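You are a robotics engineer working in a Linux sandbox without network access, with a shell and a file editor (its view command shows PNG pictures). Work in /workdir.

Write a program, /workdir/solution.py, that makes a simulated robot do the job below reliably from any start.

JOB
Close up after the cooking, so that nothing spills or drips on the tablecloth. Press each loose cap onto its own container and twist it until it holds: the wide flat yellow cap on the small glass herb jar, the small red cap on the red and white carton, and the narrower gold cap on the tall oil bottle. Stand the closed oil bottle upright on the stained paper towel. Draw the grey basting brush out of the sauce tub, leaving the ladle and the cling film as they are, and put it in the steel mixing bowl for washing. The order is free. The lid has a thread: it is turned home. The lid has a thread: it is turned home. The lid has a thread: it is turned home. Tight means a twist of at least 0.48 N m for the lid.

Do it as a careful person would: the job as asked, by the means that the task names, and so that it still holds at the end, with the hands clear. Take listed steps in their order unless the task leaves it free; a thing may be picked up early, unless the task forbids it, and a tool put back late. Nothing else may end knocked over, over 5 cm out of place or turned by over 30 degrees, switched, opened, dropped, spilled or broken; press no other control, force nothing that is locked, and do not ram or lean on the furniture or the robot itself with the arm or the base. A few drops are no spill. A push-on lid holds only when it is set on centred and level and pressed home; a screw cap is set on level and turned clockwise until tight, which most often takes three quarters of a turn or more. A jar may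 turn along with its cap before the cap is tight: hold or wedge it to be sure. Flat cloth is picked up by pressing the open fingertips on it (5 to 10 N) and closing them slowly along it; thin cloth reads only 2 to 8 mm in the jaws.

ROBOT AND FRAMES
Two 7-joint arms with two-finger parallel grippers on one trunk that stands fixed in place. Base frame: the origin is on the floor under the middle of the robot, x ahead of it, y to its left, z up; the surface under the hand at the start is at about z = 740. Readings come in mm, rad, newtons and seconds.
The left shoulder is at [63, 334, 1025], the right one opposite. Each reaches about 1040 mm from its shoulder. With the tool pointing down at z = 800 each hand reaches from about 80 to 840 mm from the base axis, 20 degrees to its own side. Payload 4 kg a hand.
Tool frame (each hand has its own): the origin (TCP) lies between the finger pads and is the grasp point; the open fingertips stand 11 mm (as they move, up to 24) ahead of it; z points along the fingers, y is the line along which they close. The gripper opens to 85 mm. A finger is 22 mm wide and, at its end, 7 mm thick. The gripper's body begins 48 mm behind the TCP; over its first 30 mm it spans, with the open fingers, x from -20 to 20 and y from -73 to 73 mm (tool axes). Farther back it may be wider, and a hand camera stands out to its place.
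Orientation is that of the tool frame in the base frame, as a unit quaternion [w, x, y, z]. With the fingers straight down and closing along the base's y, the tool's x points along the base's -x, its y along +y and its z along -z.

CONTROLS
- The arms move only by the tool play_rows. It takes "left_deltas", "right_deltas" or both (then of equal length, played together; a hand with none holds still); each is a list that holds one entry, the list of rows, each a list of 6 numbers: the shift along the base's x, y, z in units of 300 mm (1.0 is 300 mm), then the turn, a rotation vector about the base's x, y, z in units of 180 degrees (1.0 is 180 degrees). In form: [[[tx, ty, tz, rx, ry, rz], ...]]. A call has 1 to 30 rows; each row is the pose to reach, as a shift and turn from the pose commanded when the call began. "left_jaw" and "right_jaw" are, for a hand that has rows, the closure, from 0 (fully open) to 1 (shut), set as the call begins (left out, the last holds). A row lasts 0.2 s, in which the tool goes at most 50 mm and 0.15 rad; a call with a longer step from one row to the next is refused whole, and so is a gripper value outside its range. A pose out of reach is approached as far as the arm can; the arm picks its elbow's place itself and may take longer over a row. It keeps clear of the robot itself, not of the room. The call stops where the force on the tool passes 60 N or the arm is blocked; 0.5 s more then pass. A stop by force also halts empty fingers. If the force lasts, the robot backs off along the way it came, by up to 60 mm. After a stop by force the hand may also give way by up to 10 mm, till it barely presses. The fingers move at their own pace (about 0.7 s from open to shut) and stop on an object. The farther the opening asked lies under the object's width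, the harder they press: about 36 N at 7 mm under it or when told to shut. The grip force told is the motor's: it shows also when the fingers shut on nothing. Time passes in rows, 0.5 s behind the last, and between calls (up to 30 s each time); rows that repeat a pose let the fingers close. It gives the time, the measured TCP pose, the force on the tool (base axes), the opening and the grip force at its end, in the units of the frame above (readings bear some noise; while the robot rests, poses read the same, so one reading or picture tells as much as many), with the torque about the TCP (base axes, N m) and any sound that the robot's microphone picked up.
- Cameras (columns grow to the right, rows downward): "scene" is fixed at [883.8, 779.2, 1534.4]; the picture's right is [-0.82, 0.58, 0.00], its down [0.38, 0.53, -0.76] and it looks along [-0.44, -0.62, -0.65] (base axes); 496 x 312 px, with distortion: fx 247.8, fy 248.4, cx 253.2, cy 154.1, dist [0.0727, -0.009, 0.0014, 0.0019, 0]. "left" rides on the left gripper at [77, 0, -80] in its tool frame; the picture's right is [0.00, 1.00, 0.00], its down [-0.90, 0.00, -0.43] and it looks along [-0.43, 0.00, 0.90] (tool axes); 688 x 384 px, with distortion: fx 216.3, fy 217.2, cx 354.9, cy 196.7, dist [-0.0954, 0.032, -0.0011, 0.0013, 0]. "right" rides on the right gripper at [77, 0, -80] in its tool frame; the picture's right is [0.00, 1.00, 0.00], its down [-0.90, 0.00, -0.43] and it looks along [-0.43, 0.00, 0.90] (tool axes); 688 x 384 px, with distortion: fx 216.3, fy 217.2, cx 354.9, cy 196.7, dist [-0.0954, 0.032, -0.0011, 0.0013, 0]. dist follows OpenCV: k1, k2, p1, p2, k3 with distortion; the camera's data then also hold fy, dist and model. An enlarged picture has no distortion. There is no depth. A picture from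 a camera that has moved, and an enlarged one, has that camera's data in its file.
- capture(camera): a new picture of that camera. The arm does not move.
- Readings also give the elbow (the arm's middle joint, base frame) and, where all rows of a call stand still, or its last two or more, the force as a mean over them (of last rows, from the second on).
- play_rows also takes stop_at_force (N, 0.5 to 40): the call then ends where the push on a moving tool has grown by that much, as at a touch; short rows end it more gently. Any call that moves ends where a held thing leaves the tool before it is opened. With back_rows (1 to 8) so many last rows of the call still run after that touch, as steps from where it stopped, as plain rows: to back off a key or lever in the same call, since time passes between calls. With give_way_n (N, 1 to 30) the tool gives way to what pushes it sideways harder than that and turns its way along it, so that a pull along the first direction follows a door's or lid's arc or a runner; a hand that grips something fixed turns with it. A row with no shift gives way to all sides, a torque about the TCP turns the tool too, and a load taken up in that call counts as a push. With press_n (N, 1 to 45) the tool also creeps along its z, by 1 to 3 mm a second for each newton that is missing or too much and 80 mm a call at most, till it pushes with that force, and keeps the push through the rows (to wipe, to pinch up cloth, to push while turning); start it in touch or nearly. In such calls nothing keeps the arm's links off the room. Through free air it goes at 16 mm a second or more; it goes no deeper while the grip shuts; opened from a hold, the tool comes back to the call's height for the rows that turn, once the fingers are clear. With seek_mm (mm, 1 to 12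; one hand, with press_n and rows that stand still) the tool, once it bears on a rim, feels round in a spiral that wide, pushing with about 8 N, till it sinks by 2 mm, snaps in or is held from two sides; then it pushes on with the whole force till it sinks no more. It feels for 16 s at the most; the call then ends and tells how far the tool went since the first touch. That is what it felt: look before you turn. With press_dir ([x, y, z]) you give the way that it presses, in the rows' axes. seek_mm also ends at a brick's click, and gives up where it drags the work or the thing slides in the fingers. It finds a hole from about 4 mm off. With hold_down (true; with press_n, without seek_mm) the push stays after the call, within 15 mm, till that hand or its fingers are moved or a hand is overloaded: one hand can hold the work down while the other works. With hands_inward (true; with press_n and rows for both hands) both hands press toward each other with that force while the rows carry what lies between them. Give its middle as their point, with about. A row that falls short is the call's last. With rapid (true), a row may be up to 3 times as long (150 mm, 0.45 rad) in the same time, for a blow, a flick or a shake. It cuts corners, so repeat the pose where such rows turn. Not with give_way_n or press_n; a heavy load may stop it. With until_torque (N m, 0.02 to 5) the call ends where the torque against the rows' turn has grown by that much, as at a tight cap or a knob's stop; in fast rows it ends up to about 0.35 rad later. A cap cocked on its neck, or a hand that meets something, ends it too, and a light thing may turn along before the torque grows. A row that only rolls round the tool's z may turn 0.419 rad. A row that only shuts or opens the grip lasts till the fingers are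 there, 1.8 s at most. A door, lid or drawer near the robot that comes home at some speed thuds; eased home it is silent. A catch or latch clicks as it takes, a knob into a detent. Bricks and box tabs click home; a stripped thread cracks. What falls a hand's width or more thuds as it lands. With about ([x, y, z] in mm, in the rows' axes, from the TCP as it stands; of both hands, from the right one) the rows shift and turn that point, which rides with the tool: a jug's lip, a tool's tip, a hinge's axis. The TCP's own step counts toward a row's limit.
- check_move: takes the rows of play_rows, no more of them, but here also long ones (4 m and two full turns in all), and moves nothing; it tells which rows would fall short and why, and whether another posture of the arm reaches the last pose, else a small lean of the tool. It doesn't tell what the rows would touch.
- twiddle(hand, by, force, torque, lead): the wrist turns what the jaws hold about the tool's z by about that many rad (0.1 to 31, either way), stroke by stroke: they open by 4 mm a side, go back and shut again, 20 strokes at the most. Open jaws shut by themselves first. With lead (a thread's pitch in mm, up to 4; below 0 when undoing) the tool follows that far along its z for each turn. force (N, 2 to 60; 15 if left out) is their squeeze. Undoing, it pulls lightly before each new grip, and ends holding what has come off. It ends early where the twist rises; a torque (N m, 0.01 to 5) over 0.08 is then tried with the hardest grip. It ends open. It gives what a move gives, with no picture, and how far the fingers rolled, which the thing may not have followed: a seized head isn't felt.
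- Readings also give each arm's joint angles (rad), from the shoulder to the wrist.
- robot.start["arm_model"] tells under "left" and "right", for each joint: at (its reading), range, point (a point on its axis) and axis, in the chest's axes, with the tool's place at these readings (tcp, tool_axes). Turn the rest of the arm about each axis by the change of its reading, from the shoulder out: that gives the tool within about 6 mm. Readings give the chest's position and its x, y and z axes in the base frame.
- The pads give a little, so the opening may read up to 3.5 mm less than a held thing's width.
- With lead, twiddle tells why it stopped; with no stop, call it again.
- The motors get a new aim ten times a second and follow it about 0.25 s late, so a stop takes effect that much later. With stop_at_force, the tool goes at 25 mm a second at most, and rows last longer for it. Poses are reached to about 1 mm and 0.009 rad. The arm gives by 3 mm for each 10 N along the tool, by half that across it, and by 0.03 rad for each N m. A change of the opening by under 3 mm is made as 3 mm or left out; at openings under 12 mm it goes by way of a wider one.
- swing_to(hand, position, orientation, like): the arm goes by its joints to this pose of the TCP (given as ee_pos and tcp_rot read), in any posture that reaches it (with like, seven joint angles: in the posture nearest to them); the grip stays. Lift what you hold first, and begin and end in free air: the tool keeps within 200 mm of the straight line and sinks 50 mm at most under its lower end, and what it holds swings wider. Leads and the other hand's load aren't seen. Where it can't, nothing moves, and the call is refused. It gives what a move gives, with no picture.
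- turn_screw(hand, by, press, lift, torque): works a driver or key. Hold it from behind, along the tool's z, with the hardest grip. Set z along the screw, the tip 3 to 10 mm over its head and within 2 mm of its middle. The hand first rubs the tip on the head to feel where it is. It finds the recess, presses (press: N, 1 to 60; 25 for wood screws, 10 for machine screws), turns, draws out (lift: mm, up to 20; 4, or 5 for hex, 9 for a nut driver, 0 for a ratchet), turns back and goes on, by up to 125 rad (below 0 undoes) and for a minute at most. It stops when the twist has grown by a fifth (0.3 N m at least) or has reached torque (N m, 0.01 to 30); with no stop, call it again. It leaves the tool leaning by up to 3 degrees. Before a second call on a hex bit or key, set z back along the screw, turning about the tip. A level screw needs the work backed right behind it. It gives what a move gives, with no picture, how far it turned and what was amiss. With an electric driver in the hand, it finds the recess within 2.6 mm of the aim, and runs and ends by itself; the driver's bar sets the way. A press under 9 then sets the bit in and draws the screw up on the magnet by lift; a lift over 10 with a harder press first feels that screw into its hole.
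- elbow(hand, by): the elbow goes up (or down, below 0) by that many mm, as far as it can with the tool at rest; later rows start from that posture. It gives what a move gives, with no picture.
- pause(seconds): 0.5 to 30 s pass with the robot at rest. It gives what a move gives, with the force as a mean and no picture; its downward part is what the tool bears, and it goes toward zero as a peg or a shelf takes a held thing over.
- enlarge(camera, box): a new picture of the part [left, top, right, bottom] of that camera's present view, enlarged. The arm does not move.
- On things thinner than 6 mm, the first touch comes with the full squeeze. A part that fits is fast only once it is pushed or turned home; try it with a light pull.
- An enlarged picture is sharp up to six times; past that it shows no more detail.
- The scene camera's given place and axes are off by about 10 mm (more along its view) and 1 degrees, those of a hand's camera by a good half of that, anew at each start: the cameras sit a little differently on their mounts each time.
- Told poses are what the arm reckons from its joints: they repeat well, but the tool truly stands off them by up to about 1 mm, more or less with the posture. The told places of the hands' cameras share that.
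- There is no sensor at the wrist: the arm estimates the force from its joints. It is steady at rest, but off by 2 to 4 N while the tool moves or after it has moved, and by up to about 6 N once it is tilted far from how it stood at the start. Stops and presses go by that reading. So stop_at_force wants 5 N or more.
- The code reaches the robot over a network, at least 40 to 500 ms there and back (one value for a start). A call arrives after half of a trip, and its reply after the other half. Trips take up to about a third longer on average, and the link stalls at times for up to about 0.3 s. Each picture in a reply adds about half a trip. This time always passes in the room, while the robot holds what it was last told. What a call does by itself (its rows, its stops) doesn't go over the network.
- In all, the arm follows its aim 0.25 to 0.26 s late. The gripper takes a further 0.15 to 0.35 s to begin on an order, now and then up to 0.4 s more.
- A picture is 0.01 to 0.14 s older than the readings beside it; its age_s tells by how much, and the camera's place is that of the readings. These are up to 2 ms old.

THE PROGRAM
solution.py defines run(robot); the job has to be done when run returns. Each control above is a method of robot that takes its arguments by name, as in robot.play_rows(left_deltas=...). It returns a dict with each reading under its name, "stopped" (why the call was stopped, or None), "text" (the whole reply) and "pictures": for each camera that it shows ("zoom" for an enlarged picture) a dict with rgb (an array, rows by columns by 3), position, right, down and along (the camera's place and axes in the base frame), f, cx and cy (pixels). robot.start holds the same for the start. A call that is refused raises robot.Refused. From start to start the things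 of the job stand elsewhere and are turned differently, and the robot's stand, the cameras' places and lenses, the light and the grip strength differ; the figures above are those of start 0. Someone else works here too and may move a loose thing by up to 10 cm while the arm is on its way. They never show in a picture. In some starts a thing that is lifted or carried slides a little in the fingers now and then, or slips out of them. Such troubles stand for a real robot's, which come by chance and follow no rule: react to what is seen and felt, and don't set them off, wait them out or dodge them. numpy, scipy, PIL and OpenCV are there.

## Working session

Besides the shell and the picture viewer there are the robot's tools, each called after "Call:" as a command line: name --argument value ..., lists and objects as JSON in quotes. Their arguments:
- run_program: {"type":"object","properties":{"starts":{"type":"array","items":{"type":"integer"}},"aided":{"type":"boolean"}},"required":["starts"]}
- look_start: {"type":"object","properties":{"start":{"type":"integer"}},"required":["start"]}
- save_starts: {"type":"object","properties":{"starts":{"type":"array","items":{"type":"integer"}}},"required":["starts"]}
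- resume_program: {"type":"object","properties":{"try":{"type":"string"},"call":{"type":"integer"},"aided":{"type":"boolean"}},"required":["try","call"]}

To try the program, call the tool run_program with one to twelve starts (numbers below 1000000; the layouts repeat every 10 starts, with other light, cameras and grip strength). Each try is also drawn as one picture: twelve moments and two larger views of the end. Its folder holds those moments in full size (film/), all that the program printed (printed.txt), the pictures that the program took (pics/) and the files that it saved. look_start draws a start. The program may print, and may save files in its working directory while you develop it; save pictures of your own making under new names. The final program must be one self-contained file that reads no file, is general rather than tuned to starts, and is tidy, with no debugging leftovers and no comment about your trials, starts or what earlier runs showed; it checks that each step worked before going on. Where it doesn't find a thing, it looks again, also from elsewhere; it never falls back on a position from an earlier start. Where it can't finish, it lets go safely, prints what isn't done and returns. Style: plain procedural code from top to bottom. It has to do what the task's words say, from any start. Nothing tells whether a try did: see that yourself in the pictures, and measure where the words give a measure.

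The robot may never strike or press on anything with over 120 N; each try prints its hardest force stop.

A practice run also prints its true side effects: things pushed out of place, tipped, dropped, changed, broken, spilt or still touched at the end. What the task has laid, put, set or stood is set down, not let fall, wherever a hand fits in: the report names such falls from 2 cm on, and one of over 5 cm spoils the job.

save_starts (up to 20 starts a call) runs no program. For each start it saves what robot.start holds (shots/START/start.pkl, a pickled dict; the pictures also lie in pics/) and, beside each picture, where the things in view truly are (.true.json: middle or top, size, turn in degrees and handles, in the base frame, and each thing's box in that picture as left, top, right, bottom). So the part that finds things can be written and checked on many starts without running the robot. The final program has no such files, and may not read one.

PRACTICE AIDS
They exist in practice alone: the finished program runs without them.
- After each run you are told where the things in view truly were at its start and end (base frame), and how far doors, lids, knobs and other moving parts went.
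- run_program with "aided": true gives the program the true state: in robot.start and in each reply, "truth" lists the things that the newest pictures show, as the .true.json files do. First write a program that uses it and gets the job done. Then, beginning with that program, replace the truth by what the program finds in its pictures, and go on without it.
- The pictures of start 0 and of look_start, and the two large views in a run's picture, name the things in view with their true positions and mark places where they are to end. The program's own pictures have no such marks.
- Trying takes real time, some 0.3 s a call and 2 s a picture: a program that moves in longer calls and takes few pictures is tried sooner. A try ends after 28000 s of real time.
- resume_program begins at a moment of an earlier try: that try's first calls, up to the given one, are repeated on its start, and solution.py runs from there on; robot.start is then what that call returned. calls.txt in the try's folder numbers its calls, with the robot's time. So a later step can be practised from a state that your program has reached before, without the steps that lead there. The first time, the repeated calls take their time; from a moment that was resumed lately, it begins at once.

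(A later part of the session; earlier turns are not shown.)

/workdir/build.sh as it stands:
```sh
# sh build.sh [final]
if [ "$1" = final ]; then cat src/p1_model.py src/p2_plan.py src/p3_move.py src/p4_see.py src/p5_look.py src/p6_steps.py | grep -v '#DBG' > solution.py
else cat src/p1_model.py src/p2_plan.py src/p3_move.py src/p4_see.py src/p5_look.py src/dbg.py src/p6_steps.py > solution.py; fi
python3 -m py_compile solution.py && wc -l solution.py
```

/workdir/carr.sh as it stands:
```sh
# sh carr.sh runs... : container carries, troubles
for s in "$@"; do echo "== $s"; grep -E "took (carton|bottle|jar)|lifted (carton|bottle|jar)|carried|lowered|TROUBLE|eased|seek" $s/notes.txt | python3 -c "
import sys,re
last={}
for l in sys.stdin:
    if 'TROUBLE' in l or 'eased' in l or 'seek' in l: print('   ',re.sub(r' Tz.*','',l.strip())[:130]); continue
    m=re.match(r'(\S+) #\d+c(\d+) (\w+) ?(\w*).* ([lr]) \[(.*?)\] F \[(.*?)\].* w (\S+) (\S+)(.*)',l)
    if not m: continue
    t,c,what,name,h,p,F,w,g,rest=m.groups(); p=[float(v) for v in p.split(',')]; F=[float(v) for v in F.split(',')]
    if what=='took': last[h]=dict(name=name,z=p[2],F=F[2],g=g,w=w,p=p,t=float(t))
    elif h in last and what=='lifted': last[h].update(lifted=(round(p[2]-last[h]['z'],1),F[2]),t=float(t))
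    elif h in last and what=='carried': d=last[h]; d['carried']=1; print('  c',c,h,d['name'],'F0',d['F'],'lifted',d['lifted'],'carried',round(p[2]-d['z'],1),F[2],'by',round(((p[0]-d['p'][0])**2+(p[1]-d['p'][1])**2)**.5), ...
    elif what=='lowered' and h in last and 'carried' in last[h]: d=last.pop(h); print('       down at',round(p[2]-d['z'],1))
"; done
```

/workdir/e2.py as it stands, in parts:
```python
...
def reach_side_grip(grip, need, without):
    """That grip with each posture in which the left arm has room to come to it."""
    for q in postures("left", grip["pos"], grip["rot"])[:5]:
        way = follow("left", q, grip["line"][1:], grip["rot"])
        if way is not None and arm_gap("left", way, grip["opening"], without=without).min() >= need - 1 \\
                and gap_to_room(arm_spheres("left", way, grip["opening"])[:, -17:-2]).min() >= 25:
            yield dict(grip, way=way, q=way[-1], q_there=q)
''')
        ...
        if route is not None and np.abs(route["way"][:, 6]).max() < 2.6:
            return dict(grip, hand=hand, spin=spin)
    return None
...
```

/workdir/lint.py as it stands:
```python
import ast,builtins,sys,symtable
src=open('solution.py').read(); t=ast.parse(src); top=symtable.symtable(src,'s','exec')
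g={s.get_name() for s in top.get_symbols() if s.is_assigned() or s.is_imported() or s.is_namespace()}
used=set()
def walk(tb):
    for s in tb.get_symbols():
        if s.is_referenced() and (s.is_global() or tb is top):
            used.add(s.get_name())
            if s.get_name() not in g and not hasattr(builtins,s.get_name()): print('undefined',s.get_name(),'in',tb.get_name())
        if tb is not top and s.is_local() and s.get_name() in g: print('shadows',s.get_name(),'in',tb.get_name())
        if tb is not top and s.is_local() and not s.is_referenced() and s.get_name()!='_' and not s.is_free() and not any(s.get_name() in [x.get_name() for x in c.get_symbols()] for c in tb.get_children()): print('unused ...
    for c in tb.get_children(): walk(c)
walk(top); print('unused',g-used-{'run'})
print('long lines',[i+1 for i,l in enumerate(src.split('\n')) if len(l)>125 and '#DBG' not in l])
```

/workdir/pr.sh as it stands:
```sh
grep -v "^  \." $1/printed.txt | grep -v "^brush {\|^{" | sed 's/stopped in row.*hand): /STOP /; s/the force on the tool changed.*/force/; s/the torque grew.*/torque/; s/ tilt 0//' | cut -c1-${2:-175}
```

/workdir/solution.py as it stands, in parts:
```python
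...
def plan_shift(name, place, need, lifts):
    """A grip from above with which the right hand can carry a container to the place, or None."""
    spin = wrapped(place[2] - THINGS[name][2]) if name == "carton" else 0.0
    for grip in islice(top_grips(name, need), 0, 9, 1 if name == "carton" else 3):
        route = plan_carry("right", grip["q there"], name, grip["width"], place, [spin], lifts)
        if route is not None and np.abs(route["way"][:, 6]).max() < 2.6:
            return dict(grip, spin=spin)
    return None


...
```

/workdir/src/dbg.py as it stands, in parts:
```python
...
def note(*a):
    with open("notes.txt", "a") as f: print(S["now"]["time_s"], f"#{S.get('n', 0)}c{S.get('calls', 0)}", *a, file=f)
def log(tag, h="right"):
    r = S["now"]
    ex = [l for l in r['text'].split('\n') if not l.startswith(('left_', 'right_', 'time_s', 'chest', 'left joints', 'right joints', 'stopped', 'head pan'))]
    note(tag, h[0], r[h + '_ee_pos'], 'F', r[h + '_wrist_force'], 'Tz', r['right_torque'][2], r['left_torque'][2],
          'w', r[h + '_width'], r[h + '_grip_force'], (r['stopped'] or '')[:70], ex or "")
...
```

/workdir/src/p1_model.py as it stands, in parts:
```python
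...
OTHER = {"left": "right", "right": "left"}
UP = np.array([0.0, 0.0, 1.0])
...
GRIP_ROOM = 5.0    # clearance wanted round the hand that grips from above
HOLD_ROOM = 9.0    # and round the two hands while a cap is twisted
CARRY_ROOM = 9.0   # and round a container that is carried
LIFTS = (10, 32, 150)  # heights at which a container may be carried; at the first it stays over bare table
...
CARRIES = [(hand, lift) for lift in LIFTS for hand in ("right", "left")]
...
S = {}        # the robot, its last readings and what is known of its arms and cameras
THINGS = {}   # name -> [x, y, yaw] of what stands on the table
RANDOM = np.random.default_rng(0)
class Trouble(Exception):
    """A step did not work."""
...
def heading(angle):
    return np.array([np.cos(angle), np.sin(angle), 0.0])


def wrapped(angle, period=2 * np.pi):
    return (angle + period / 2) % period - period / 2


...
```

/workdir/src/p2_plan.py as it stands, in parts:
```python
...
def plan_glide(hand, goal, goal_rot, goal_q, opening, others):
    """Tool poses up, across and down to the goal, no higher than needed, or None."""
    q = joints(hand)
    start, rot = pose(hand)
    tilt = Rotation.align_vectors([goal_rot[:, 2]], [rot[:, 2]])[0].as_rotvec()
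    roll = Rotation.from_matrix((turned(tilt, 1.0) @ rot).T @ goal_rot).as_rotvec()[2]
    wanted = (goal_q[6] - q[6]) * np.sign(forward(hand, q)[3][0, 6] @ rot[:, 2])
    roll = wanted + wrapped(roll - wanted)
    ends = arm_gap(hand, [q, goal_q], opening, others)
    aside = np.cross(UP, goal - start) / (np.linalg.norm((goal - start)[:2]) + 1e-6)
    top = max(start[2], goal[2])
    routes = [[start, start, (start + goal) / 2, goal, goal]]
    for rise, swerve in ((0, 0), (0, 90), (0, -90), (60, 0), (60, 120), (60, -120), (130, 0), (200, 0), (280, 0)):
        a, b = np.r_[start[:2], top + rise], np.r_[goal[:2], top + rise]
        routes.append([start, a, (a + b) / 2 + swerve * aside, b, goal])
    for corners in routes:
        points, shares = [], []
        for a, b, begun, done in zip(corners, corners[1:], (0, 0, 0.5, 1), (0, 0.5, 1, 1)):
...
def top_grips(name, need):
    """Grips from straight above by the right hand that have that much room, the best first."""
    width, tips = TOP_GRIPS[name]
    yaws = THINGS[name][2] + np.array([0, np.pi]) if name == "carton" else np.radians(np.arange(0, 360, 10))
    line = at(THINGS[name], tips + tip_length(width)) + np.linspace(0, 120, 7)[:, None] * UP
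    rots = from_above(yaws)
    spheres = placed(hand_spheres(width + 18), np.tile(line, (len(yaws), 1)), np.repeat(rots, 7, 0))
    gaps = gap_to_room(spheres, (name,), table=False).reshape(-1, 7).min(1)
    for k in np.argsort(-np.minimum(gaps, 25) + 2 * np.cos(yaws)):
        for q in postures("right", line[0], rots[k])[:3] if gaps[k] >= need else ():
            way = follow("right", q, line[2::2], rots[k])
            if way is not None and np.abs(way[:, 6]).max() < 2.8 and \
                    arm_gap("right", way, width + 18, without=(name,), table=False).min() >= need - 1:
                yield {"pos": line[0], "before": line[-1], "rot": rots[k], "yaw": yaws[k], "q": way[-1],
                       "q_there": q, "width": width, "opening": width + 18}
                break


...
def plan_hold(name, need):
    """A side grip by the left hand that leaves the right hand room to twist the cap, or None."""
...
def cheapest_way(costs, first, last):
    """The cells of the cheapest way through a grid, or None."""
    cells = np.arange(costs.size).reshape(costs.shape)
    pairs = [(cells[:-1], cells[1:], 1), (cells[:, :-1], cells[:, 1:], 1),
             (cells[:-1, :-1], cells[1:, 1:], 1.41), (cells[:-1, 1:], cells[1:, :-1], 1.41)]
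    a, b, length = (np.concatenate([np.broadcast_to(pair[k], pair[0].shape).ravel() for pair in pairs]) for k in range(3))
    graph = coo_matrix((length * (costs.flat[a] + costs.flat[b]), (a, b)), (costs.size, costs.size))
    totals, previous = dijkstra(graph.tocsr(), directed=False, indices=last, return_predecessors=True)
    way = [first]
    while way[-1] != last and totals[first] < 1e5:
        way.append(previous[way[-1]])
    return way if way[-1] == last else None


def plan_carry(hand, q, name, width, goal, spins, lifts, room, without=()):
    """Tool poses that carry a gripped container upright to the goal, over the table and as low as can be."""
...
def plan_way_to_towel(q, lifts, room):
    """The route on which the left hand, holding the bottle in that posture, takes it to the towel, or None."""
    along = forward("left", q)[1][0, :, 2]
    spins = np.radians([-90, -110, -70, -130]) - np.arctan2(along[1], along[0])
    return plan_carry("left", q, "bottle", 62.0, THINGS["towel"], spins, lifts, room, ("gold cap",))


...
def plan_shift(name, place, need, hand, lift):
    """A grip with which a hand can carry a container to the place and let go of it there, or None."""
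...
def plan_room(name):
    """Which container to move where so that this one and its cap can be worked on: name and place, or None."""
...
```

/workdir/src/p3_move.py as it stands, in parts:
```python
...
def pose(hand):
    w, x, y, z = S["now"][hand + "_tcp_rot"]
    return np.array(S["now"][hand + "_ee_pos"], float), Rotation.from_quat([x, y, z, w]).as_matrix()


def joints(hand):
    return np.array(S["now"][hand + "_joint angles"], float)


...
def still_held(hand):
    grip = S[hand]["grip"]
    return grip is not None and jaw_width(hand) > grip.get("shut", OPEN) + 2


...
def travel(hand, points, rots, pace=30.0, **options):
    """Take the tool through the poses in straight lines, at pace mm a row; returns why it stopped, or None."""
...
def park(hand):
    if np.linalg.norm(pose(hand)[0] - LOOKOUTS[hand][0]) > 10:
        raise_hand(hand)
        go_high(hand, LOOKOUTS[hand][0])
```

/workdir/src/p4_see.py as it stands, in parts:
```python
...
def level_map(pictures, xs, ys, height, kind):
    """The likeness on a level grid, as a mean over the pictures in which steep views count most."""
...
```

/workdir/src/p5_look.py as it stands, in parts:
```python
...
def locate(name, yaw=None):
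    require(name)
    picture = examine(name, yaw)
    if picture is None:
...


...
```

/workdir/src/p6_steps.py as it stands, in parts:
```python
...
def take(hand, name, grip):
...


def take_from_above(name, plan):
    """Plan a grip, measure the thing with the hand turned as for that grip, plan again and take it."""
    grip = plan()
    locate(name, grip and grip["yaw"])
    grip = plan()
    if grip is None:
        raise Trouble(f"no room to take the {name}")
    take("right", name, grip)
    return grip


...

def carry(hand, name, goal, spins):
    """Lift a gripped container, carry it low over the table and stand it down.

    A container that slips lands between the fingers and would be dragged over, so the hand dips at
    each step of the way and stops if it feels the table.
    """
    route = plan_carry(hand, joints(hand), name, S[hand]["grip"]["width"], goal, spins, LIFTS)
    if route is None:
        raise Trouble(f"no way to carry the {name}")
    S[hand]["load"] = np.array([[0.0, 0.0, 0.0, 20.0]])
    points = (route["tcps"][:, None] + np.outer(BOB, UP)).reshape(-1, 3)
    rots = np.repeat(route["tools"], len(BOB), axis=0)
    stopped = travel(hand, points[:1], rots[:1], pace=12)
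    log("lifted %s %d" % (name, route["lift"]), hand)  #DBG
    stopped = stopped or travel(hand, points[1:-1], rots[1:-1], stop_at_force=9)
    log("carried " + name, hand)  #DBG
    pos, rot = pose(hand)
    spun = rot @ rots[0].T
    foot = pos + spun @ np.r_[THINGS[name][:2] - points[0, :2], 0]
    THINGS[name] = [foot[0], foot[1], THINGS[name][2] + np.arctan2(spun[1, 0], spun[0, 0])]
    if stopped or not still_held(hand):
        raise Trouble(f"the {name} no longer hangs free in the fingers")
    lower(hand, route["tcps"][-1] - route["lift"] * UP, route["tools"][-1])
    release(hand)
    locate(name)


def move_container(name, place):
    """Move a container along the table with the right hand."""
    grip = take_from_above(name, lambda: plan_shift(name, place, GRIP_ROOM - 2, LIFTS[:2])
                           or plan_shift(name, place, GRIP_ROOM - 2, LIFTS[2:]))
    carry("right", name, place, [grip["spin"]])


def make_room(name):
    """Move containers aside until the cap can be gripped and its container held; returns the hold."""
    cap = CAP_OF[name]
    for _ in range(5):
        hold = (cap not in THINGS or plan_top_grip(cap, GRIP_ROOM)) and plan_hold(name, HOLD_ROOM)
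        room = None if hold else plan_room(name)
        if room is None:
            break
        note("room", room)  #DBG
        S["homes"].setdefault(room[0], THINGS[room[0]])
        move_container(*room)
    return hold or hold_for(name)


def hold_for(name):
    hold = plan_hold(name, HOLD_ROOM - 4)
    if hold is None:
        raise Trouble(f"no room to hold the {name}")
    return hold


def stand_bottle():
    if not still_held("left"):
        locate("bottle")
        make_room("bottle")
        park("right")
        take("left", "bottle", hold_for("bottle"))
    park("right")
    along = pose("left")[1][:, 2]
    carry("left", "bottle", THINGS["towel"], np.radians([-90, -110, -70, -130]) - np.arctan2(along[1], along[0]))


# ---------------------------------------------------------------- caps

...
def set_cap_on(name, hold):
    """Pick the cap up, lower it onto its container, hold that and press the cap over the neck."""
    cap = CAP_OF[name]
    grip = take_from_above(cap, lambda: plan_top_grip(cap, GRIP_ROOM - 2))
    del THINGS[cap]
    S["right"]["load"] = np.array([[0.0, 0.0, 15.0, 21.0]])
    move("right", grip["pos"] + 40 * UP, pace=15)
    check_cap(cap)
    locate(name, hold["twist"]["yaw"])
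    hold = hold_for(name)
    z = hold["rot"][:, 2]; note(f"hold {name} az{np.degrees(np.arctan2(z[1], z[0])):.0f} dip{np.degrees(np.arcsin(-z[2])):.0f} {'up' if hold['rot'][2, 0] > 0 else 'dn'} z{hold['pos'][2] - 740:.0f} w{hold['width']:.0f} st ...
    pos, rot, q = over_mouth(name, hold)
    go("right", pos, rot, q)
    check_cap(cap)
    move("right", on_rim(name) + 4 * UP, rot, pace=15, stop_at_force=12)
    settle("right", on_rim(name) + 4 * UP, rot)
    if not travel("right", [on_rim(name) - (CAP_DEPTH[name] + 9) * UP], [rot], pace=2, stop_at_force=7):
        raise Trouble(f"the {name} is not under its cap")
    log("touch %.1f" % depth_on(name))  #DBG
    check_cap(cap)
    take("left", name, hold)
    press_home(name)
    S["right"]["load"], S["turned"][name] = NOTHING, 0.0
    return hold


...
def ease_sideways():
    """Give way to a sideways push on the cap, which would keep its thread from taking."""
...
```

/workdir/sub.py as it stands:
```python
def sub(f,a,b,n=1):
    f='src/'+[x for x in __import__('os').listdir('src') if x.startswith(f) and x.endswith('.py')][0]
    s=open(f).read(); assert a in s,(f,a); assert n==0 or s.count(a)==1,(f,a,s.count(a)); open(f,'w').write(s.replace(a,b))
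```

```bash
cd /workdir && wc -l a.txt b.txt && cat > e3.py <<'EOF'
from sub import sub
sub('p6', '''def take_from_above(name, plan):
    """Plan a grip, measure the thing with the hand turned as for that grip, plan again and take it."""
    grip = plan()
    locate(name, grip and grip["yaw"])
    grip = plan()
    if grip is None:
        raise Trouble(f"no room to take the {name}")
    take("right", name, grip)
    return grip
''', '''def measure_and_take(name, plan):
    """Plan a grip, measure the thing with the hand turned as for that grip, plan again and take it."""
    grip = plan()
    locate(name, grip and grip.get("yaw"))
    grip = plan()
    if grip is None:
        raise Trouble(f"no room to take the {name}")
    park(OTHER[grip["hand"]])
    take(grip["hand"], name, grip)
    return grip
''')
sub('p6', '''    grip = take_from_above(cap,''', '''    grip = measure_and_take(cap,''')
sub('p2', '''                yield {"pos": line[0], "before": line[-1], "rot": rots[k], "yaw": yaws[k], "q": way[-1],
                       "q_there": q, "width": width, "opening": width + 18}''',
'''                yield {"hand": "right", "pos": line[0], "before": line[-1], "rot": rots[k], "yaw": yaws[k],
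                       "q": way[-1], "q_there": q, "width": width, "opening": width + 18}''')
sub('p2', '''yield dict(grip, way=way, q=way[-1], q_there=q)''', '''yield dict(grip, hand="left", way=way, q=way[-1], q_there=q)''')
sub('p2', '''return dict(grip, hand=hand, spin=spin)''', '''return dict(grip, spin=spin)''')
sub('p6', '''def carry(hand, name, goal, spins):''', '''def carry(hand, name, route):''')
sub('p6', '''    route = plan_carry(hand, joints(hand), name, S[hand]["grip"]["width"], goal, spins, LIFTS)
''', '')
sub('p6', '''    each step of the way and stops if it feels the table.
''', '''    each step of the way and stops if it feels the table. Off the bare table it then goes back.
''')
sub('p6', '''    log("carried " + name, hand)  #DBG
''', '''    log("carried " + name, hand)  #DBG
    if stopped and still_held(hand) and route["lift"] > LIFTS[0]:
        gone = np.linalg.norm(route["tcps"] - pose(hand)[0], axis=1).argmin()
        travel(hand, route["tcps"][gone::-1] + LIFTS[1] * UP, route["tools"][gone::-1], pace=20)
''')
s = open('src/p6_steps.py').read()
i, j = s.index('def move_container('), s.index('# ---------------------------------------------------------------- caps')
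s = s[:i] + '''def move_container(name, place):
    """Move a container along the table."""
    def plan():
        return next(filter(None, (plan_shift(name, place, GRIP_ROOM - 2, *way) for way in CARRIES)), None)

    grip = measure_and_take(name, plan)
    hand = grip["hand"]
    carry(hand, name, plan_carry(hand, joints(hand), name, grip["width"], place, [grip["spin"]], LIFTS, CARRY_ROOM - 3))


def hold_for(name):
    hold = plan_hold(name, HOLD_ROOM) or plan_hold(name, HOLD_ROOM - 4)
    if hold is None:
        raise Trouble(f"no room to hold the {name}")
    return hold


def make_room(name):
    """Move containers aside until there is room for the work on this one; returns the hold for it."""
    for _ in range(5):
        room = plan_room(name)
        if room is None:
            break
        note("room", room)  #DBG
        S["homes"].setdefault(room[0], THINGS[room[0]])
        move_container(*room)
    return hold_for(name)


def stand_bottle():
    if not still_held("left"):
        locate("bottle")
        hold = make_room("bottle")
        park("right")
        take("left", "bottle", hold)
    park("right")
    carry("left", "bottle", plan_way_to_towel(joints("left"), LIFTS, CARRY_ROOM - 3))


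''' + s[j:]
open('src/p6_steps.py','w').write(s)
EOF
PYTHONPATH=. python3 e3.py; sh build.sh; python3 lint.py | grep -E "undefined|^unused \{|long"; grep -E "touch|press|eased|twist|took (jar|carton|bottle)" runs/027_start76/notes.txt | sed -E 's/stopped in row.*/STOP/' | cut -c1-150 | awk '/took (jar|carton|bottle) l/{n++} {print}' | grep -B6 -A22 seek
```

```text
  30 a.txt
  30 b.txt
  60 total
1708 solution.py
long lines [301, 346, 1244, 1249, 1254, 1594]
407.4 #42c198 twist 4.60 depth 12.1 felt 0.70 r [387.0, -91.4, 854.1] F [0.8, -0.1, 2.8] Tz 0.41 -0.94 w 39.3 43.9  
408.6 #42c199 twist 4.66 depth 12.1 felt 0.75 r [387.3, -91.0, 854.1] F [-0.1, 0.7, 3.3] Tz 0.49 -0.96 w 39.3 43.7  
506.4 #49c236 took carton r [271.6, -173.6, 854.1] F [0.7, -1.1, 2.5] Tz -0.15 0.17 w 45.5 20.8  
572.7 #54c267 touch 0.0 r [271.8, 47.4, 899.3] F [0.7, -0.9, 2.8] Tz 0.15 0.14 w 26.7 43.6 STOP
593.2 #55c278 took carton l [272.2, 53.6, 814.1] F [2.5, 0.0, 7.3] Tz -0.08 -0.03 w 45.9 21.2  
596.5 #55c279 press 0.0 {} r [272.3, 48.3, 899.3] F [1.4, -2.4, 9.2] Tz -0.08 -0.08 w 26.7 44.3  
613.6 #55c280 press 4.2 {'seek_mm': 5} r [275.0, 44.8, 895.1] F [-5.7, 7.8, 7.1] Tz -0.26 -0.12 w 26.7 44.0  ['the right tool went since the first tou
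614.6 #55c281 eased r [274.6, 45.3, 895.0] F [-4.9, 6.4, 8.2] Tz -0.28 -0.06 w 26.7 44.2  
615.7 #55c282 eased r [274.3, 45.8, 894.9] F [-3.4, 5.1, 8.5] Tz -0.28 -0.05 w 26.7 43.9  
619.7 #55c283 twist 1.35 depth 5.1 felt 0.05 r [274.2, 45.4, 894.2] F [-3.9, 3.0, 6.4] Tz -0.27 -0.23 w 26.7 44.1  
632.2 #55c288 twist 2.69 depth 5.1 felt 0.13 r [270.9, 43.3, 894.2] F [-8.6, -0.1, 3.8] Tz 0.06 -0.14 w 27.1 43.2  
642.9 #55c293 twist 4.04 depth 6.0 felt -0.10 r [269.9, 43.0, 893.3] F [-7.4, -1.6, 3.7] Tz -0.15 0.08 w 27.1 44.3  
653.9 #55c298 twist 5.39 depth 5.4 felt 0.01 r [270.6, 43.4, 893.9] F [-7.6, -0.5, 3.5] Tz -0.08 -0.16 w 26.7 44.2  
664.5 #55c303 twist 6.73 depth 5.0 felt -0.07 r [270.4, 43.2, 894.3] F [-9.0, -1.9, 5.5] Tz -0.04 0.02 w 27.1 44.1  
672.5 #55c308 eased r [274.3, 41.5, 894.6] F [-3.1, -1.3, 4.5] Tz -0.23 -0.04 w 26.7 43.8  
675.3 #55c309 twist 7.54 depth 5.2 felt -0.15 r [271.2, 41.5, 894.1] F [0.8, 0.1, 1.4] Tz -0.39 -0.01 w 26.7 44.5 STOP
676.6 #55c310 twist 7.58 depth 5.3 felt 0.47 r [270.5, 41.7, 894.0] F [0.1, 0.3, 2.8] Tz 0.2 -0.66 w 26.7 44.0  
677.8 #55c311 twist 7.64 depth 5.3 felt 0.52 r [270.5, 41.6, 894.0] F [-0.4, 1.7, 2.5] Tz 0.39 -0.58 w 26.7 43.8  
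679.1 #55c312 twist 7.70 depth 5.4 felt 0.51 r [270.2, 41.8, 893.9] F [-0.2, 1.4, 1.5] Tz 0.37 -0.58 w 26.7 43.8  
680.3 #55c313 twist 7.75 depth 5.4 felt 0.62 r [270.3, 42.0, 893.9] F [-1.8, 1.2, 1.2] Tz 0.42 -0.75 w 26.7 44.1  
681.5 #55c314 twist 7.82 depth 5.4 felt 0.57 r [269.6, 41.9, 893.9] F [-2.4, 2.5, 0.6] Tz 0.32 -0.75 w 26.7 43.6  
682.9 #55c315 twist 7.87 depth 5.4 felt 0.70 r [269.4, 42.0, 893.9] F [-4.6, 2.1, 1.2] Tz 0.5 -0.83 w 26.7 44.1  
684.1 #55c316 twist 7.91 depth 5.4 felt 1.13 r [269.1, 42.2, 893.9] F [-3.4, 2.8, 2.8] Tz 0.94 -1.24 w 26.7 43.8  
748.7 #62c349 took bottle r [334.1, -275.7, 1008.5] F [-2.5, -1.3, 2.6] Tz -0.22 0.1 w 26.4 43.9  
817.8 #67c382 touch 0.7 r [336.5, -336.6, 1054.2] F [0.0, -0.5, 3.0] Tz -0.16 0.09 w 32.3 43.7 STOP
841.2 #68c394 took bottle l [335.1, -332.9, 918.0] F [-2.1, -0.5, 4.1] Tz -0.22 0.25 w 61.7 43.6  
844.5 #68c395 press 14.2 {} r [336.4, -336.4, 1040.7] F [1.4, -0.8, 9.8] Tz -0.16 0.14 w 32.3 44.1  
852.1 #68c396 twist 2.40 depth 15.7 felt 0.13 r [336.0, -336.1, 1039.2] F [2.6, 1.9, 5.8] Tz -0.07 -0.02 w 32.3 43.8  
865.2 #68c401 twist 4.56 depth 15.1 felt -0.23 r [335.7, -336.1, 1039.8] F [2.3, 0.9, 3.9] Tz -0.41 0.27 w 32.3 43.6 STOP
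```

```bash
cd /workdir && cat > e4.py <<'EOF'
from sub import sub
sub('p6', '''        if twist["stroke"] - used < 0.1:
            regrip''', '''        if twist["stroke"] - used < 0.1:
            if not slow:
                ease_sideways()
            regrip''')
EOF
PYTHONPATH=. python3 e4.py; sh build.sh final; awk 'length>120{print FILENAME": "FNR": "length": "$0}' src/p*.py | grep -v '#DBG'
```

```text
1665 solution.py
src/p2_plan.py: 33: 128:         via = branch[-1] + RANDOM.uniform(0, 0.6) * (theirs[0][0] - branch[-1]) + RANDOM.normal(0, RANDOM.uniform(0.1, 0.45), 7)
src/p2_plan.py: 78: 128:             count = int(np.ceil(max(np.linalg.norm(b - a) / 38, (done - begun) * np.hypot(roll, np.linalg.norm(tilt)) / 0.125)))
src/p2_plan.py: 213: 122:     a, b, length = (np.concatenate([np.broadcast_to(pair[k], pair[0].shape).ravel() for pair in pairs]) for k in range(3))
src/p2_plan.py: 277: 122:         places += [(costs[k], [feet[k, 0], feet[k, 1], yaw + spin]) for k in kept if np.any(shifts[k]) or abs(spin) > 0.2]
src/p2_plan.py: 297: 124:         route = plan_carry(hand, grip["q_there"], name, grip["width"], place, [spin], [lift], CARRY_ROOM + need - GRIP_ROOM)
src/p4_see.py: 111: 124:     maps = {rise: [level_map(pictures, wide_xs, wide_ys, height + rise, kind) for height, kind in layers] for rise in rises}
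src/p6_steps.py: 341: 129:     S[hand]["load"] = np.c_[(neck + reaches[:, None] * heading(yaw) - grip["pos"]) @ grip["rot"], np.where(reaches < 10, 20, 10)]
```

```bash
cd /workdir && cat > e5.py <<'EOF'
from sub import sub
sub('p2', '''        via = branch[-1] + RANDOM.uniform(0, 0.6) * (theirs[0][0] - branch[-1]) + RANDOM.normal(0, RANDOM.uniform(0.1, 0.45), 7)
        via = np.clip(via, limits[:, 0], limits[:, 1])
''', '''        via = branch[-1] + RANDOM.uniform(0, 0.6) * (theirs[0][0] - branch[-1])
        via = np.clip(via + RANDOM.normal(0, RANDOM.uniform(0.1, 0.45), 7), limits[:, 0], limits[:, 1])
''')
sub('p2', '''            count = int(np.ceil(max(np.linalg.norm(b - a) / 38, (done - begun) * np.hypot(roll, np.linalg.norm(tilt)) / 0.125)))
''', '''            count = int(np.ceil(max(np.linalg.norm(b - a) / 38, (done - begun) * whole_turn / 0.125)))
''')
sub('p2', '''    roll = wanted + wrapped(roll - wanted)
''', '''    roll = wanted + wrapped(roll - wanted)
    whole_turn = np.hypot(roll, np.linalg.norm(tilt))
''')
sub('p2', '''    pairs = [(cells[:-1], cells[1:], 1), (cells[:, :-1], cells[:, 1:], 1),
             (cells[:-1, :-1], cells[1:, 1:], 1.41), (cells[:-1, 1:], cells[1:, :-1], 1.41)]
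    a, b, length = (np.concatenate([np.broadcast_to(pair[k], pair[0].shape).ravel() for pair in pairs]) for k in range(3))
''', '''    links = [(cells[:-1], cells[1:], 1), (cells[:, :-1], cells[:, 1:], 1),
             (cells[:-1, :-1], cells[1:, 1:], 1.41), (cells[:-1, 1:], cells[1:, :-1], 1.41)]
    a, b, length = (np.concatenate([np.broadcast_to(link[k], link[0].shape).ravel() for link in links])
                    for k in range(3))
''')
sub('p2', '''        places += [(costs[k], [feet[k, 0], feet[k, 1], yaw + spin]) for k in kept if np.any(shifts[k]) or abs(spin) > 0.2]
''', '''        places += [(costs[k], [*feet[k, :2], yaw + spin]) for k in kept if np.any(shifts[k]) or abs(spin) > 0.2]
''')
sub('p2', '''        route = plan_carry(hand, grip["q_there"], name, grip["width"], place, [spin], [lift], CARRY_ROOM + need - GRIP_ROOM)
''', '''        route = plan_carry(hand, grip["q_there"], name, grip["width"], place, [spin], [lift], need + 4)
''')
sub('p4', '''    maps = {rise: [level_map(pictures, wide_xs, wide_ys, height + rise, kind) for height, kind in layers] for rise in rises}
''', '''    maps = {rise: [level_map(pictures, wide_xs, wide_ys, height + rise, kind) for height, kind in layers]
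            for rise in rises}
''')
sub('p6', '''    S[hand]["load"] = np.c_[(neck + reaches[:, None] * heading(yaw) - grip["pos"]) @ grip["rot"], np.where(reaches < 10, 20, 10)]
''', '''    spine = neck + reaches[:, None] * heading(yaw)
    S[hand]["load"] = np.c_[(spine - grip["pos"]) @ grip["rot"], np.where(reaches < 10, 20, 10)]
''')
EOF
PYTHONPATH=. python3 e5.py; sh build.sh; python3 lint.py | grep -E "undefined|^unused \{|long"; cat x1.py | head -40
```

```text
1714 solution.py
long lines [1247, 1252, 1257]


def run(robot):
    S.update(robot=robot, now=robot.start, edge=200.0, middle=0.0, wary=False, calibrated=False,
             capped={}, turned={}, homes={}, done=set())
    h = "left"
    def rel(tag):
        r = act("capture", camera="scene")
        t = r["truth"]
        t = t["things"] if isinstance(t, dict) and "things" in t else t
        pos, rot = pose(h)
        out = []
        for o in t:
            if "bottle" in o["name"] or o["name"] == "lid":
                m = np.array(o["centre"], float)
                if np.linalg.norm(m - pos) < 170:
                    out.append((o["name"][:5], ((m - pos) @ rot).round(1).tolist(), o.get("tilt"), o.get("yaw")))
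        print(tag, S["now"]["time_s"], pos.round(), out, S["now"][h + "_width"], S["now"][h + "_wrist_force"])
    r = act("capture", camera="scene")
    rel("start")
    p0, rot = pose(h)
    for k, d in enumerate([(0, 0, 120), (0, 0, 120), (0, 0, 120), (0, 50, 120), (0, 100, 120), (0, 150, 120), (0, 200, 120), (0, 300, 120), (0, 400, 120), (0, 500, 120), (0, 400, 120), (0, 500, 120), (0, 400, 120), (0, 500, 120)]):
        s = travel(h, [p0 + d], [rot], pace=40)
        rel(str(s)[:60])
```

Call:
run_program --starts '[79,81,88,70,72,74]'

```text
start 79: the program ran to its end; ended at 1156 s after 543 calls; force stops 0; side effects: none; picture: runs/028_start79/film.png
truly, at the start (base frame, mm): spice jar middle [378.0, -140.0, 790.0], turned 41.0 degrees; passata carton middle [460.0, -140.0, 806.0], turned 0.0 degrees; olive oil bottle middle [377.0, -314.0, 884.0], turned 20.0 degrees; stained paper towel middle [408.0, 238.0, 741.0], its own corners [[283.0, 123.0, 740.0], [533.0, 125.0, 741.0], [532.0, 353.0, 740.0], [280.0, 351.0, 740.0]], 100% lying open; basting brush middle [689.0, 443.0, 837.0], turned -11.0 degrees; steel mixing bowl middle [397.0, -516.0, 795.0], turned -83.0 degrees; lid middle [380.0, 20.0, 749.0], turned 0.0 degrees; clean paper towel middle [428.0, 205.0, 740.0], its own corners [[314.0, 90.0, 740.0], [542.0, 90.0, 740.0], [542.0, 320.0, 740.0], [314.0, 320.0, 740.0]], 100% lying open; lid middle [380.0, -80.0, 745.0], turned 0.0 degrees; glass bowl middle [633.0, 221.0, 783.0], turned 0.0 degrees; lid middle [380.0, -200.0, 750.0], turned 0.0 degrees; piece of mozzarella middle [644.0, -25.0, 754.0], turned 167.0 degrees; egg yolk middle [607.0, 210.0, 749.0]; piece of mozzarella middle [623.0, -91.0, 754.0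], turned 114.0 degrees
truly, at the end (base frame, mm): spice jar middle [378.0, -140.0, 790.0], turned 42.0 degrees; passata carton middle [460.0, -140.0, 806.0], turned -1.0 degrees; olive oil bottle middle [401.0, 238.0, 885.0], turned 1.0 degrees; stained paper towel middle [408.0, 238.0, 741.0], its own corners [[283.0, 123.0, 740.0], [533.0, 126.0, 741.0], [533.0, 354.0, 740.0], [281.0, 351.0, 740.0]], 100% lying open; basting brush middle [408.0, -575.0, 827.0], turned -81.0 degrees; steel mixing bowl middle [397.0, -516.0, 795.0], turned -83.0 degrees; lid middle [401.0, 238.0, 1022.0], turned 150.0 degrees; cast-iron skillet middle [410.0, 570.0, 783.0], turned 73.0 degrees; cling film middle [587.0, 411.0, 817.0], turned -7.0 degrees; bacon rasher middle [397.0, 536.0, 765.0]; bacon rasher middle [368.0, 500.0, 765.0]; bacon rasher middle [411.0, 575.0, 764.0]; bacon rasher middle [450.0, 475.0, 765.0]; bacon rasher middle [380.0, 457.0, 764.0]; round wooden board middle [395.0, 508.0, 748.0], turned 20.0 degrees
The cap of the jar is tight: 0.84 N m after 4.7 rad.
The cap of the carton is tight: 0.88 N m after 4.8 rad.
Looking again: the gold cap has slipped in the fingers.
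The cap of the bottle is tight: 0.79 N m after 5.3 rad.
Done.

start 81: the program ran to its end; ended at 789 s after 431 calls; force stops 0; side effects: none; picture: runs/028_start81/film.png
truly, at the start (base frame, mm): spice jar middle [368.0, -206.0, 790.0], turned -68.0 degrees; passata carton middle [519.0, -216.0, 806.0], turned -134.0 degrees; olive oil bottle middle [508.0, -356.0, 884.0], turned -141.0 degrees; stained paper towel middle [458.0, 188.0, 741.0], its own corners [[333.0, 73.0, 740.0], [583.0, 75.0, 741.0], [582.0, 303.0, 740.0], [330.0, 301.0, 740.0]], 100% lying open; basting brush middle [739.0, 393.0, 837.0], turned -11.0 degrees; steel mixing bowl middle [419.0, -608.0, 795.0], turned -101.0 degrees
truly, at the end (base frame, mm): spice jar middle [368.0, -206.0, 790.0], turned -68.0 degrees; passata carton middle [518.0, -214.0, 806.0], turned -138.0 degrees; olive oil bottle middle [449.0, 190.0, 885.0], turned -179.0 degrees; stained paper towel middle [461.0, 191.0, 741.0], its own corners [[340.0, 72.0, 740.0], [590.0, 82.0, 741.0], [583.0, 310.0, 740.0], [331.0, 300.0, 740.0]], 100% lying open; basting brush middle [431.0, -669.0, 827.0], turned -79.0 degrees; steel mixing bowl middle [419.0, -608.0, 795.0], turned -101.0 degrees; lid middle [449.0, 190.0, 1022.0], turned 59.0 degrees; cast-iron skillet middle [460.0, 520.0, 783.0], turned 73.0 degrees; bacon rasher middle [447.0, 486.0, 765.0]; bacon rasher middle [461.0, 525.0, 764.0]; bacon rasher middle [418.0, 450.0, 765.0]; bacon rasher middle [430.0, 407.0, 764.0]; bacon rasher middle [500.0, 425.0, 765.0]; round wooden board middle [445.0, 458.0, 748.0], turned 20.0 degrees; cling film middle [637.0, 361.0, 817.0], turned -7.0 degrees
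The cap of the jar is tight: 0.80 N m after 4.6 rad.
The cap of the carton is tight: 0.85 N m after 4.9 rad.
The cap of the bottle is tight: 0.78 N m after 4.7 rad.
Done.

start 88: the program ran to its end; ended at 1134 s after 517 calls; force stops 0; side effects: none; picture: runs/028_start88/film.png
truly, at the start (base frame, mm): spice jar middle [319.0, -84.0, 790.0], turned -123.0 degrees; passata carton middle [460.0, -90.0, 806.0], turned 0.0 degrees; olive oil bottle middle [435.0, -233.0, 884.0], turned -164.0 degrees; stained paper towel middle [408.0, 288.0, 741.0], its own corners [[283.0, 173.0, 740.0], [533.0, 175.0, 741.0], [532.0, 403.0, 740.0], [280.0, 401.0, 740.0]], 100% lying open; basting brush middle [689.0, 493.0, 837.0], turned -11.0 degrees; steel mixing bowl middle [385.0, -477.0, 795.0], turned -8.0 degrees; lid middle [380.0, 70.0, 749.0], turned 0.0 degrees; lid middle [380.0, -150.0, 750.0], turned 0.0 degrees; lid middle [380.0, -30.0, 745.0], turned 0.0 degrees; clean paper towel middle [428.0, 255.0, 740.0], its own corners [[314.0, 140.0, 740.0], [542.0, 140.0, 740.0], [542.0, 370.0, 740.0], [314.0, 370.0, 740.0]], 100% lying open
truly, at the end (base frame, mm): spice jar middle [319.0, -84.0, 790.0], turned -123.0 degrees; passata carton middle [461.0, -90.0, 806.0], turned -5.0 degrees; olive oil bottle middle [402.0, 289.0, 885.0], turned -180.0 degrees; stained paper towel middle [411.0, 292.0, 741.0], its own corners [[289.0, 174.0, 740.0], [538.0, 181.0, 741.0], [534.0, 409.0, 740.0], [282.0, 402.0, 740.0]], 100% lying open; basting brush middle [397.0, -538.0, 827.0], turned -81.0 degrees; steel mixing bowl middle [385.0, -477.0, 795.0], turned -8.0 degrees; lid middle [402.0, 289.0, 1022.0], turned 157.0 degrees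; cling film middle [587.0, 461.0, 817.0], turned -7.0 degrees; cast-iron skillet middle [410.0, 620.0, 783.0], turned 73.0 degrees; bacon rasher middle [380.0, 507.0, 764.0]; bacon rasher middle [368.0, 550.0, 765.0]; bacon rasher middle [450.0, 525.0, 765.0]; bacon rasher middle [397.0, 586.0, 765.0]; bacon rasher middle [411.0, 625.0, 764.0]; round wooden board middle [395.0, 558.0, 748.0], turned 20.0 degrees
The cap of the jar is tight: 0.88 N m after 4.6 rad.
The cap of the carton is tight: 0.91 N m after 4.9 rad.
Looking again: the carton no longer hangs free in the fingers.
Looking again: the gold cap has slipped in the fingers.
The cap of the bottle is tight: 0.82 N m after 4.9 rad.
Done.

start 70: the program ran to its end; ended at 874 s after 446 calls; force stops 0; side effects: none; picture: runs/028_start70/film.png
truly, at the start (base frame, mm): spice jar middle [244.0, -149.0, 790.0], turned -22.0 degrees; passata carton middle [419.0, -215.0, 806.0], turned 0.0 degrees; olive oil bottle middle [337.0, -285.0, 884.0], turned -173.0 degrees; stained paper towel middle [358.0, 238.0, 741.0], its own corners [[233.0, 123.0, 740.0], [483.0, 125.0, 741.0], [482.0, 353.0, 740.0], [230.0, 351.0, 740.0]], 100% lying open; basting brush middle [639.0, 443.0, 837.0], turned -11.0 degrees; steel mixing bowl middle [313.0, -490.0, 795.0], turned 4.0 degrees; piece of mozzarella middle [594.0, -25.0, 754.0], turned 167.0 degrees; piece of mozzarella middle [659.0, -9.0, 754.0], turned 3.0 degrees; glass bowl middle [583.0, 221.0, 783.0], turned 0.0 degrees; piece of mozzarella middle [573.0, -91.0, 754.0], turned 114.0 degrees; piece of mozzarella middle [634.0, -73.0, 754.0], turned 160.0 degrees; basil leaf middle [666.0, -45.0, 752.0], turned 130.0 degrees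; margherita pizza middle [640.0, -75.0, 750.0], turned 40.0 degrees; basil leaf middle [604.0, -109.0, 752.0], turned 140.0 degrees; pizza pan middle [640.0, -75.0, 747.0], turned 0.0 degrees; egg yolk middle [557.0, 210.0, 749.0]
truly, at the end (base frame, mm): spice jar middle [243.0, -147.0, 790.0], turned -30.0 degrees; passata carton middle [419.0, -216.0, 806.0], turned 0.0 degrees; olive oil bottle middle [355.0, 235.0, 885.0], turned 160.0 degrees; stained paper towel middle [358.0, 239.0, 741.0], its own corners [[236.0, 122.0, 740.0], [485.0, 129.0, 741.0], [481.0, 357.0, 740.0], [229.0, 349.0, 740.0]], 100% lying open; basting brush middle [303.0, -552.0, 827.0], turned -99.0 degrees; steel mixing bowl middle [313.0, -490.0, 795.0], turned 4.0 degrees; lid middle [355.0, 235.0, 1022.0], turned -118.0 degrees; cling film middle [537.0, 411.0, 817.0], turned -7.0 degrees; cast-iron skillet middle [360.0, 570.0, 783.0], turned 73.0 degrees; bacon rasher middle [400.0, 475.0, 765.0]; bacon rasher middle [347.0, 536.0, 765.0]; bacon rasher middle [361.0, 575.0, 764.0]; bacon rasher middle [318.0, 500.0, 765.0]; bacon rasher middle [330.0, 457.0, 764.0]; lid middle [419.0, -216.0, 871.0], turned -151.0 degrees; round wooden board middle [345.0, 508.0, 748.0], turned 20.0 degrees
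The cap of the jar is tight: 0.76 N m after 4.7 rad.
The cap of the carton is tight: 0.96 N m after 4.9 rad.
The cap of the bottle is tight: 0.79 N m after 4.8 rad.
Done.

start 72: the program ran to its end; ended at 1019 s after 556 calls; force stops 0; side effects: none; picture: runs/028_start72/film.png
truly, at the start (base frame, mm): spice jar middle [316.0, 14.0, 790.0], turned -137.0 degrees; passata carton middle [373.0, -86.0, 806.0], turned -9.0 degrees; olive oil bottle middle [441.0, -223.0, 884.0], turned -81.0 degrees; stained paper towel middle [408.0, 288.0, 741.0], its own corners [[283.0, 173.0, 740.0], [533.0, 175.0, 741.0], [532.0, 403.0, 740.0], [280.0, 401.0, 740.0]], 100% lying open; basting brush middle [689.0, 493.0, 837.0], turned -11.0 degrees; steel mixing bowl middle [357.0, -475.0, 795.0], turned 171.0 degrees; lid middle [380.0, -150.0, 750.0], turned 0.0 degrees; lid middle [380.0, 70.0, 749.0], turned 0.0 degrees; lid middle [380.0, -30.0, 745.0], turned 0.0 degrees
truly, at the end (base frame, mm): spice jar middle [316.0, 14.0, 790.0], turned -137.0 degrees; passata carton middle [373.0, -86.0, 806.0], turned -10.0 degrees; olive oil bottle middle [403.0, 289.0, 885.0], turned -89.0 degrees; stained paper towel middle [411.0, 289.0, 741.0], its own corners [[286.0, 174.0, 740.0], [535.0, 176.0, 741.0], [536.0, 404.0, 740.0], [284.0, 402.0, 740.0]], 100% lying open; basting brush middle [369.0, -536.0, 827.0], turned -79.0 degrees; steel mixing bowl middle [357.0, -475.0, 795.0], turned 171.0 degrees; lid middle [403.0, 289.0, 1022.0], turned 70.0 degrees; cling film middle [587.0, 461.0, 817.0], turned -7.0 degrees; cast-iron skillet middle [410.0, 620.0, 783.0], turned 73.0 degrees; bacon rasher middle [380.0, 507.0, 764.0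]; bacon rasher middle [368.0, 550.0, 765.0]; bacon rasher middle [450.0, 525.0, 765.0]; bacon rasher middle [397.0, 586.0, 765.0]; bacon rasher middle [411.0, 625.0, 764.0]; round wooden board middle [395.0, 558.0, 748.0], turned 20.0 degrees
Looking again: the yellow cap has slipped in the fingers.
Looking again: the yellow cap has slipped in the fingers.
The cap of the jar is tight: 0.88 N m after 4.6 rad.
Looking again: the carton no longer hangs free in the fingers.
The cap of the carton is tight: 0.98 N m after 4.8 rad.
The cap of the bottle is tight: 0.78 N m after 5.0 rad.
Done.

start 74: the program ran to its end; ended at 844 s after 470 calls; force stops 0; side effects: none; picture: runs/028_start74/film.png
truly, at the start (base frame, mm): spice jar middle [444.0, -62.0, 790.0], turned -18.0 degrees; passata carton middle [308.0, -64.0, 806.0], turned 167.0 degrees; olive oil bottle middle [370.0, -230.0, 884.0], turned 86.0 degrees; stained paper towel middle [408.0, 288.0, 741.0], its own corners [[283.0, 173.0, 740.0], [533.0, 175.0, 741.0], [532.0, 403.0, 740.0], [280.0, 401.0, 740.0]], 100% lying open; basting brush middle [689.0, 493.0, 837.0], turned -11.0 degrees; steel mixing bowl middle [392.0, -478.0, 795.0], turned 82.0 degrees; lid middle [380.0, -150.0, 750.0], turned 0.0 degrees; lid middle [380.0, 70.0, 749.0], turned 0.0 degrees; lid middle [380.0, -30.0, 745.0], turned 0.0 degrees
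truly, at the end (base frame, mm): spice jar middle [444.0, -62.0, 790.0], turned -17.0 degrees; passata carton middle [308.0, -64.0, 806.0], turned 167.0 degrees; olive oil bottle middle [410.0, 283.0, 885.0], turned 90.0 degrees; stained paper towel middle [411.0, 291.0, 741.0], its own corners [[289.0, 173.0, 740.0], [539.0, 181.0, 741.0], [534.0, 409.0, 740.0], [282.0, 400.0, 740.0]], 100% lying open; basting brush middle [404.0, -539.0, 826.0], turned -79.0 degrees; steel mixing bowl middle [392.0, -478.0, 795.0], turned 82.0 degrees; lid middle [410.0, 283.0, 1022.0], turned 152.0 degrees; cling film middle [587.0, 461.0, 817.0], turned -7.0 degrees; cast-iron skillet middle [410.0, 620.0, 783.0], turned 73.0 degrees; bacon rasher middle [380.0, 507.0, 764.0]; bacon rasher middle [368.0, 550.0, 765.0]; bacon rasher middle [450.0, 525.0, 765.0]; bacon rasher middle [397.0, 586.0, 765.0]; bacon rasher middle [411.0, 625.0, 764.0]; round wooden board middle [395.0, 558.0, 748.0], turned 20.0 degrees
The cap of the jar is tight: 0.81 N m after 4.7 rad.
The cap of the carton is tight: 0.87 N m after 4.9 rad.
The cap of the bottle is tight: 0.76 N m after 4.9 rad.
Done.
```

```bash
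cd /workdir && sh carr.sh runs/028_start* | cut -c1-150; grep -E "STEP" runs/028_start70/notes.txt runs/028_start81/notes.txt | cut -c1-150
```

```text
== runs/028_start70
  c 311 r bottle F0 -0.7 lifted (15.8, -6.6) carried 7.3 -6.1 by 100 in 9 s   
       down at 0.0
  c 328 r carton F0 0.1 lifted (15.9, -4.1) carried 6.5 -3.7 by 41 in 4 s   
       down at 0.0
  c 394 l bottle F0 -0.5 lifted (16.3, -5.5) carried 7.4 -5.5 by 583 in 49 s   
       down at 1.1
  c 428 r carton F0 0.1 lifted (16.4, -3.8) carried 6.9 -5.0 by 41 in 4 s   
       down at 0.0
== runs/028_start72
    286.3 #41c157 TROUBLE the yellow cap has slipped in the fingers
    371.7 #50c202 TROUBLE the yellow cap has slipped in the fingers
  c 320 r carton F0 -0.5 lifted (18.0, 2.1) carried 17.6 -1.0 by 1 in 1 s  stopped in row 1 (r
    589.6 #67c320 TROUBLE the carton no longer hangs free in the fingers
  c 350 r carton F0 -0.6 lifted (17.4, -4.5) carried 6.9 -5.0 by 97 in 9 s   
       down at 6.5
  c 505 l bottle F0 0.9 lifted (14.8, -6.4) carried 7.2 -7.2 by 514 in 44 s   
       down at 1.0
  c 538 r carton F0 0.7 lifted (16.8, -6.3) carried 7.0 -4.3 by 103 in 9 s   
       down at 0.4
== runs/028_start74
  c 235 r carton F0 1.0 lifted (16.8, -4.3) carried 6.3 -3.7 by 140 in 12 s   
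       down at -0.1
  c 340 r bottle F0 -0.9 lifted (16.3, -4.4) carried 6.7 -3.5 by 41 in 4 s   
       down at 0.0
  c 410 l bottle F0 4.7 lifted (16.3, -2.1) carried 8.4 -1.3 by 555 in 47 s   
       down at 1.1
  c 447 r carton F0 1.1 lifted (15.2, -3.9) carried 8.1 -2.9 by 141 in 12 s   
       down at 0.0
== runs/028_start79
  c 147 r jar F0 0.0 lifted (16.5, -2.1) carried 6.9 -1.5 by 73 in 8 s   
       down at -0.2
    392.0 #44c189 press 11.2 {'seek_mm': 5} r [318.4, -100.3, 855.0] F [-1.9, -0.5, 0.9]
  c 349 r carton F0 -0.3 lifted (16.2, -4.8) carried 6.7 -4.5 by 45 in 5 s   
       down at 0.0
    766.2 #67c371 TROUBLE the gold cap has slipped in the fingers
  c 465 l bottle F0 -1.1 lifted (13.6, -8.3) carried 7.9 -7.4 by 553 in 46 s   
       down at 1.1
  c 498 r carton F0 0.0 lifted (16.1, -5.1) carried 5.7 -4.2 by 44 in 5 s   
       down at -0.3
  c 526 r jar F0 0.8 lifted (16.6, -1.3) carried 6.7 -2.5 by 74 in 6 s   
       down at 0.0
== runs/028_start81
  c 303 r carton F0 0.7 lifted (16.1, -5.0) carried 6.6 -3.3 by 63 in 7 s   
       down at -0.1
  c 367 l bottle F0 -2.6 lifted (16.8, -10.3) carried 6.9 -9.5 by 550 in 46 s   
       down at 0.6
  c 407 r carton F0 0.4 lifted (16.0, -4.6) carried 7.8 -4.2 by 64 in 7 s   
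       down at 0.0
== runs/028_start88
  c 317 r carton F0 -0.7 lifted (18.3, -1.3) carried 18.0 -3.9 by 1 in 2 s  stopped in row 1 (r
    673.3 #60c317 TROUBLE the carton no longer hangs free in the fingers
  c 344 r carton F0 -0.5 lifted (16.2, -6.6) carried 6.8 -4.5 by 44 in 5 s   
       down at 0.0
    781.4 #72c372 TROUBLE the gold cap has slipped in the fingers
  c 458 l bottle F0 1.8 lifted (17.6, -6.1) carried 6.3 -6.1 by 522 in 46 s   
       down at 1.1
  c 494 r carton F0 0.9 lifted (16.4, -6.7) carried 6.9 -3.8 by 45 in 5 s   
       down at 0.1
runs/028_start70/notes.txt:139.5 #25c70 STEP the brush is not in the bowl
runs/028_start70/notes.txt:269.5 #37c137 STEP the jar is not closed
runs/028_start70/notes.txt:410.0 #48c215 STEP the carton is not closed
runs/028_start70/notes.txt:563.3 #59c298 STEP the bottle is not closed
runs/028_start70/notes.txt:824.8 #75c416 STEP the carton is not back in its place
runs/028_start81/notes.txt:128.6 #25c68 STEP the brush is not in the bowl
runs/028_start81/notes.txt:245.6 #37c134 STEP the jar is not closed
runs/028_start81/notes.txt:378.0 #48c214 STEP the carton is not closed
runs/028_start81/notes.txt:509.4 #59c290 STEP the bottle is not closed
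runs/028_start81/notes.txt:721.1 #75c393 STEP the carton is not back in its place
```

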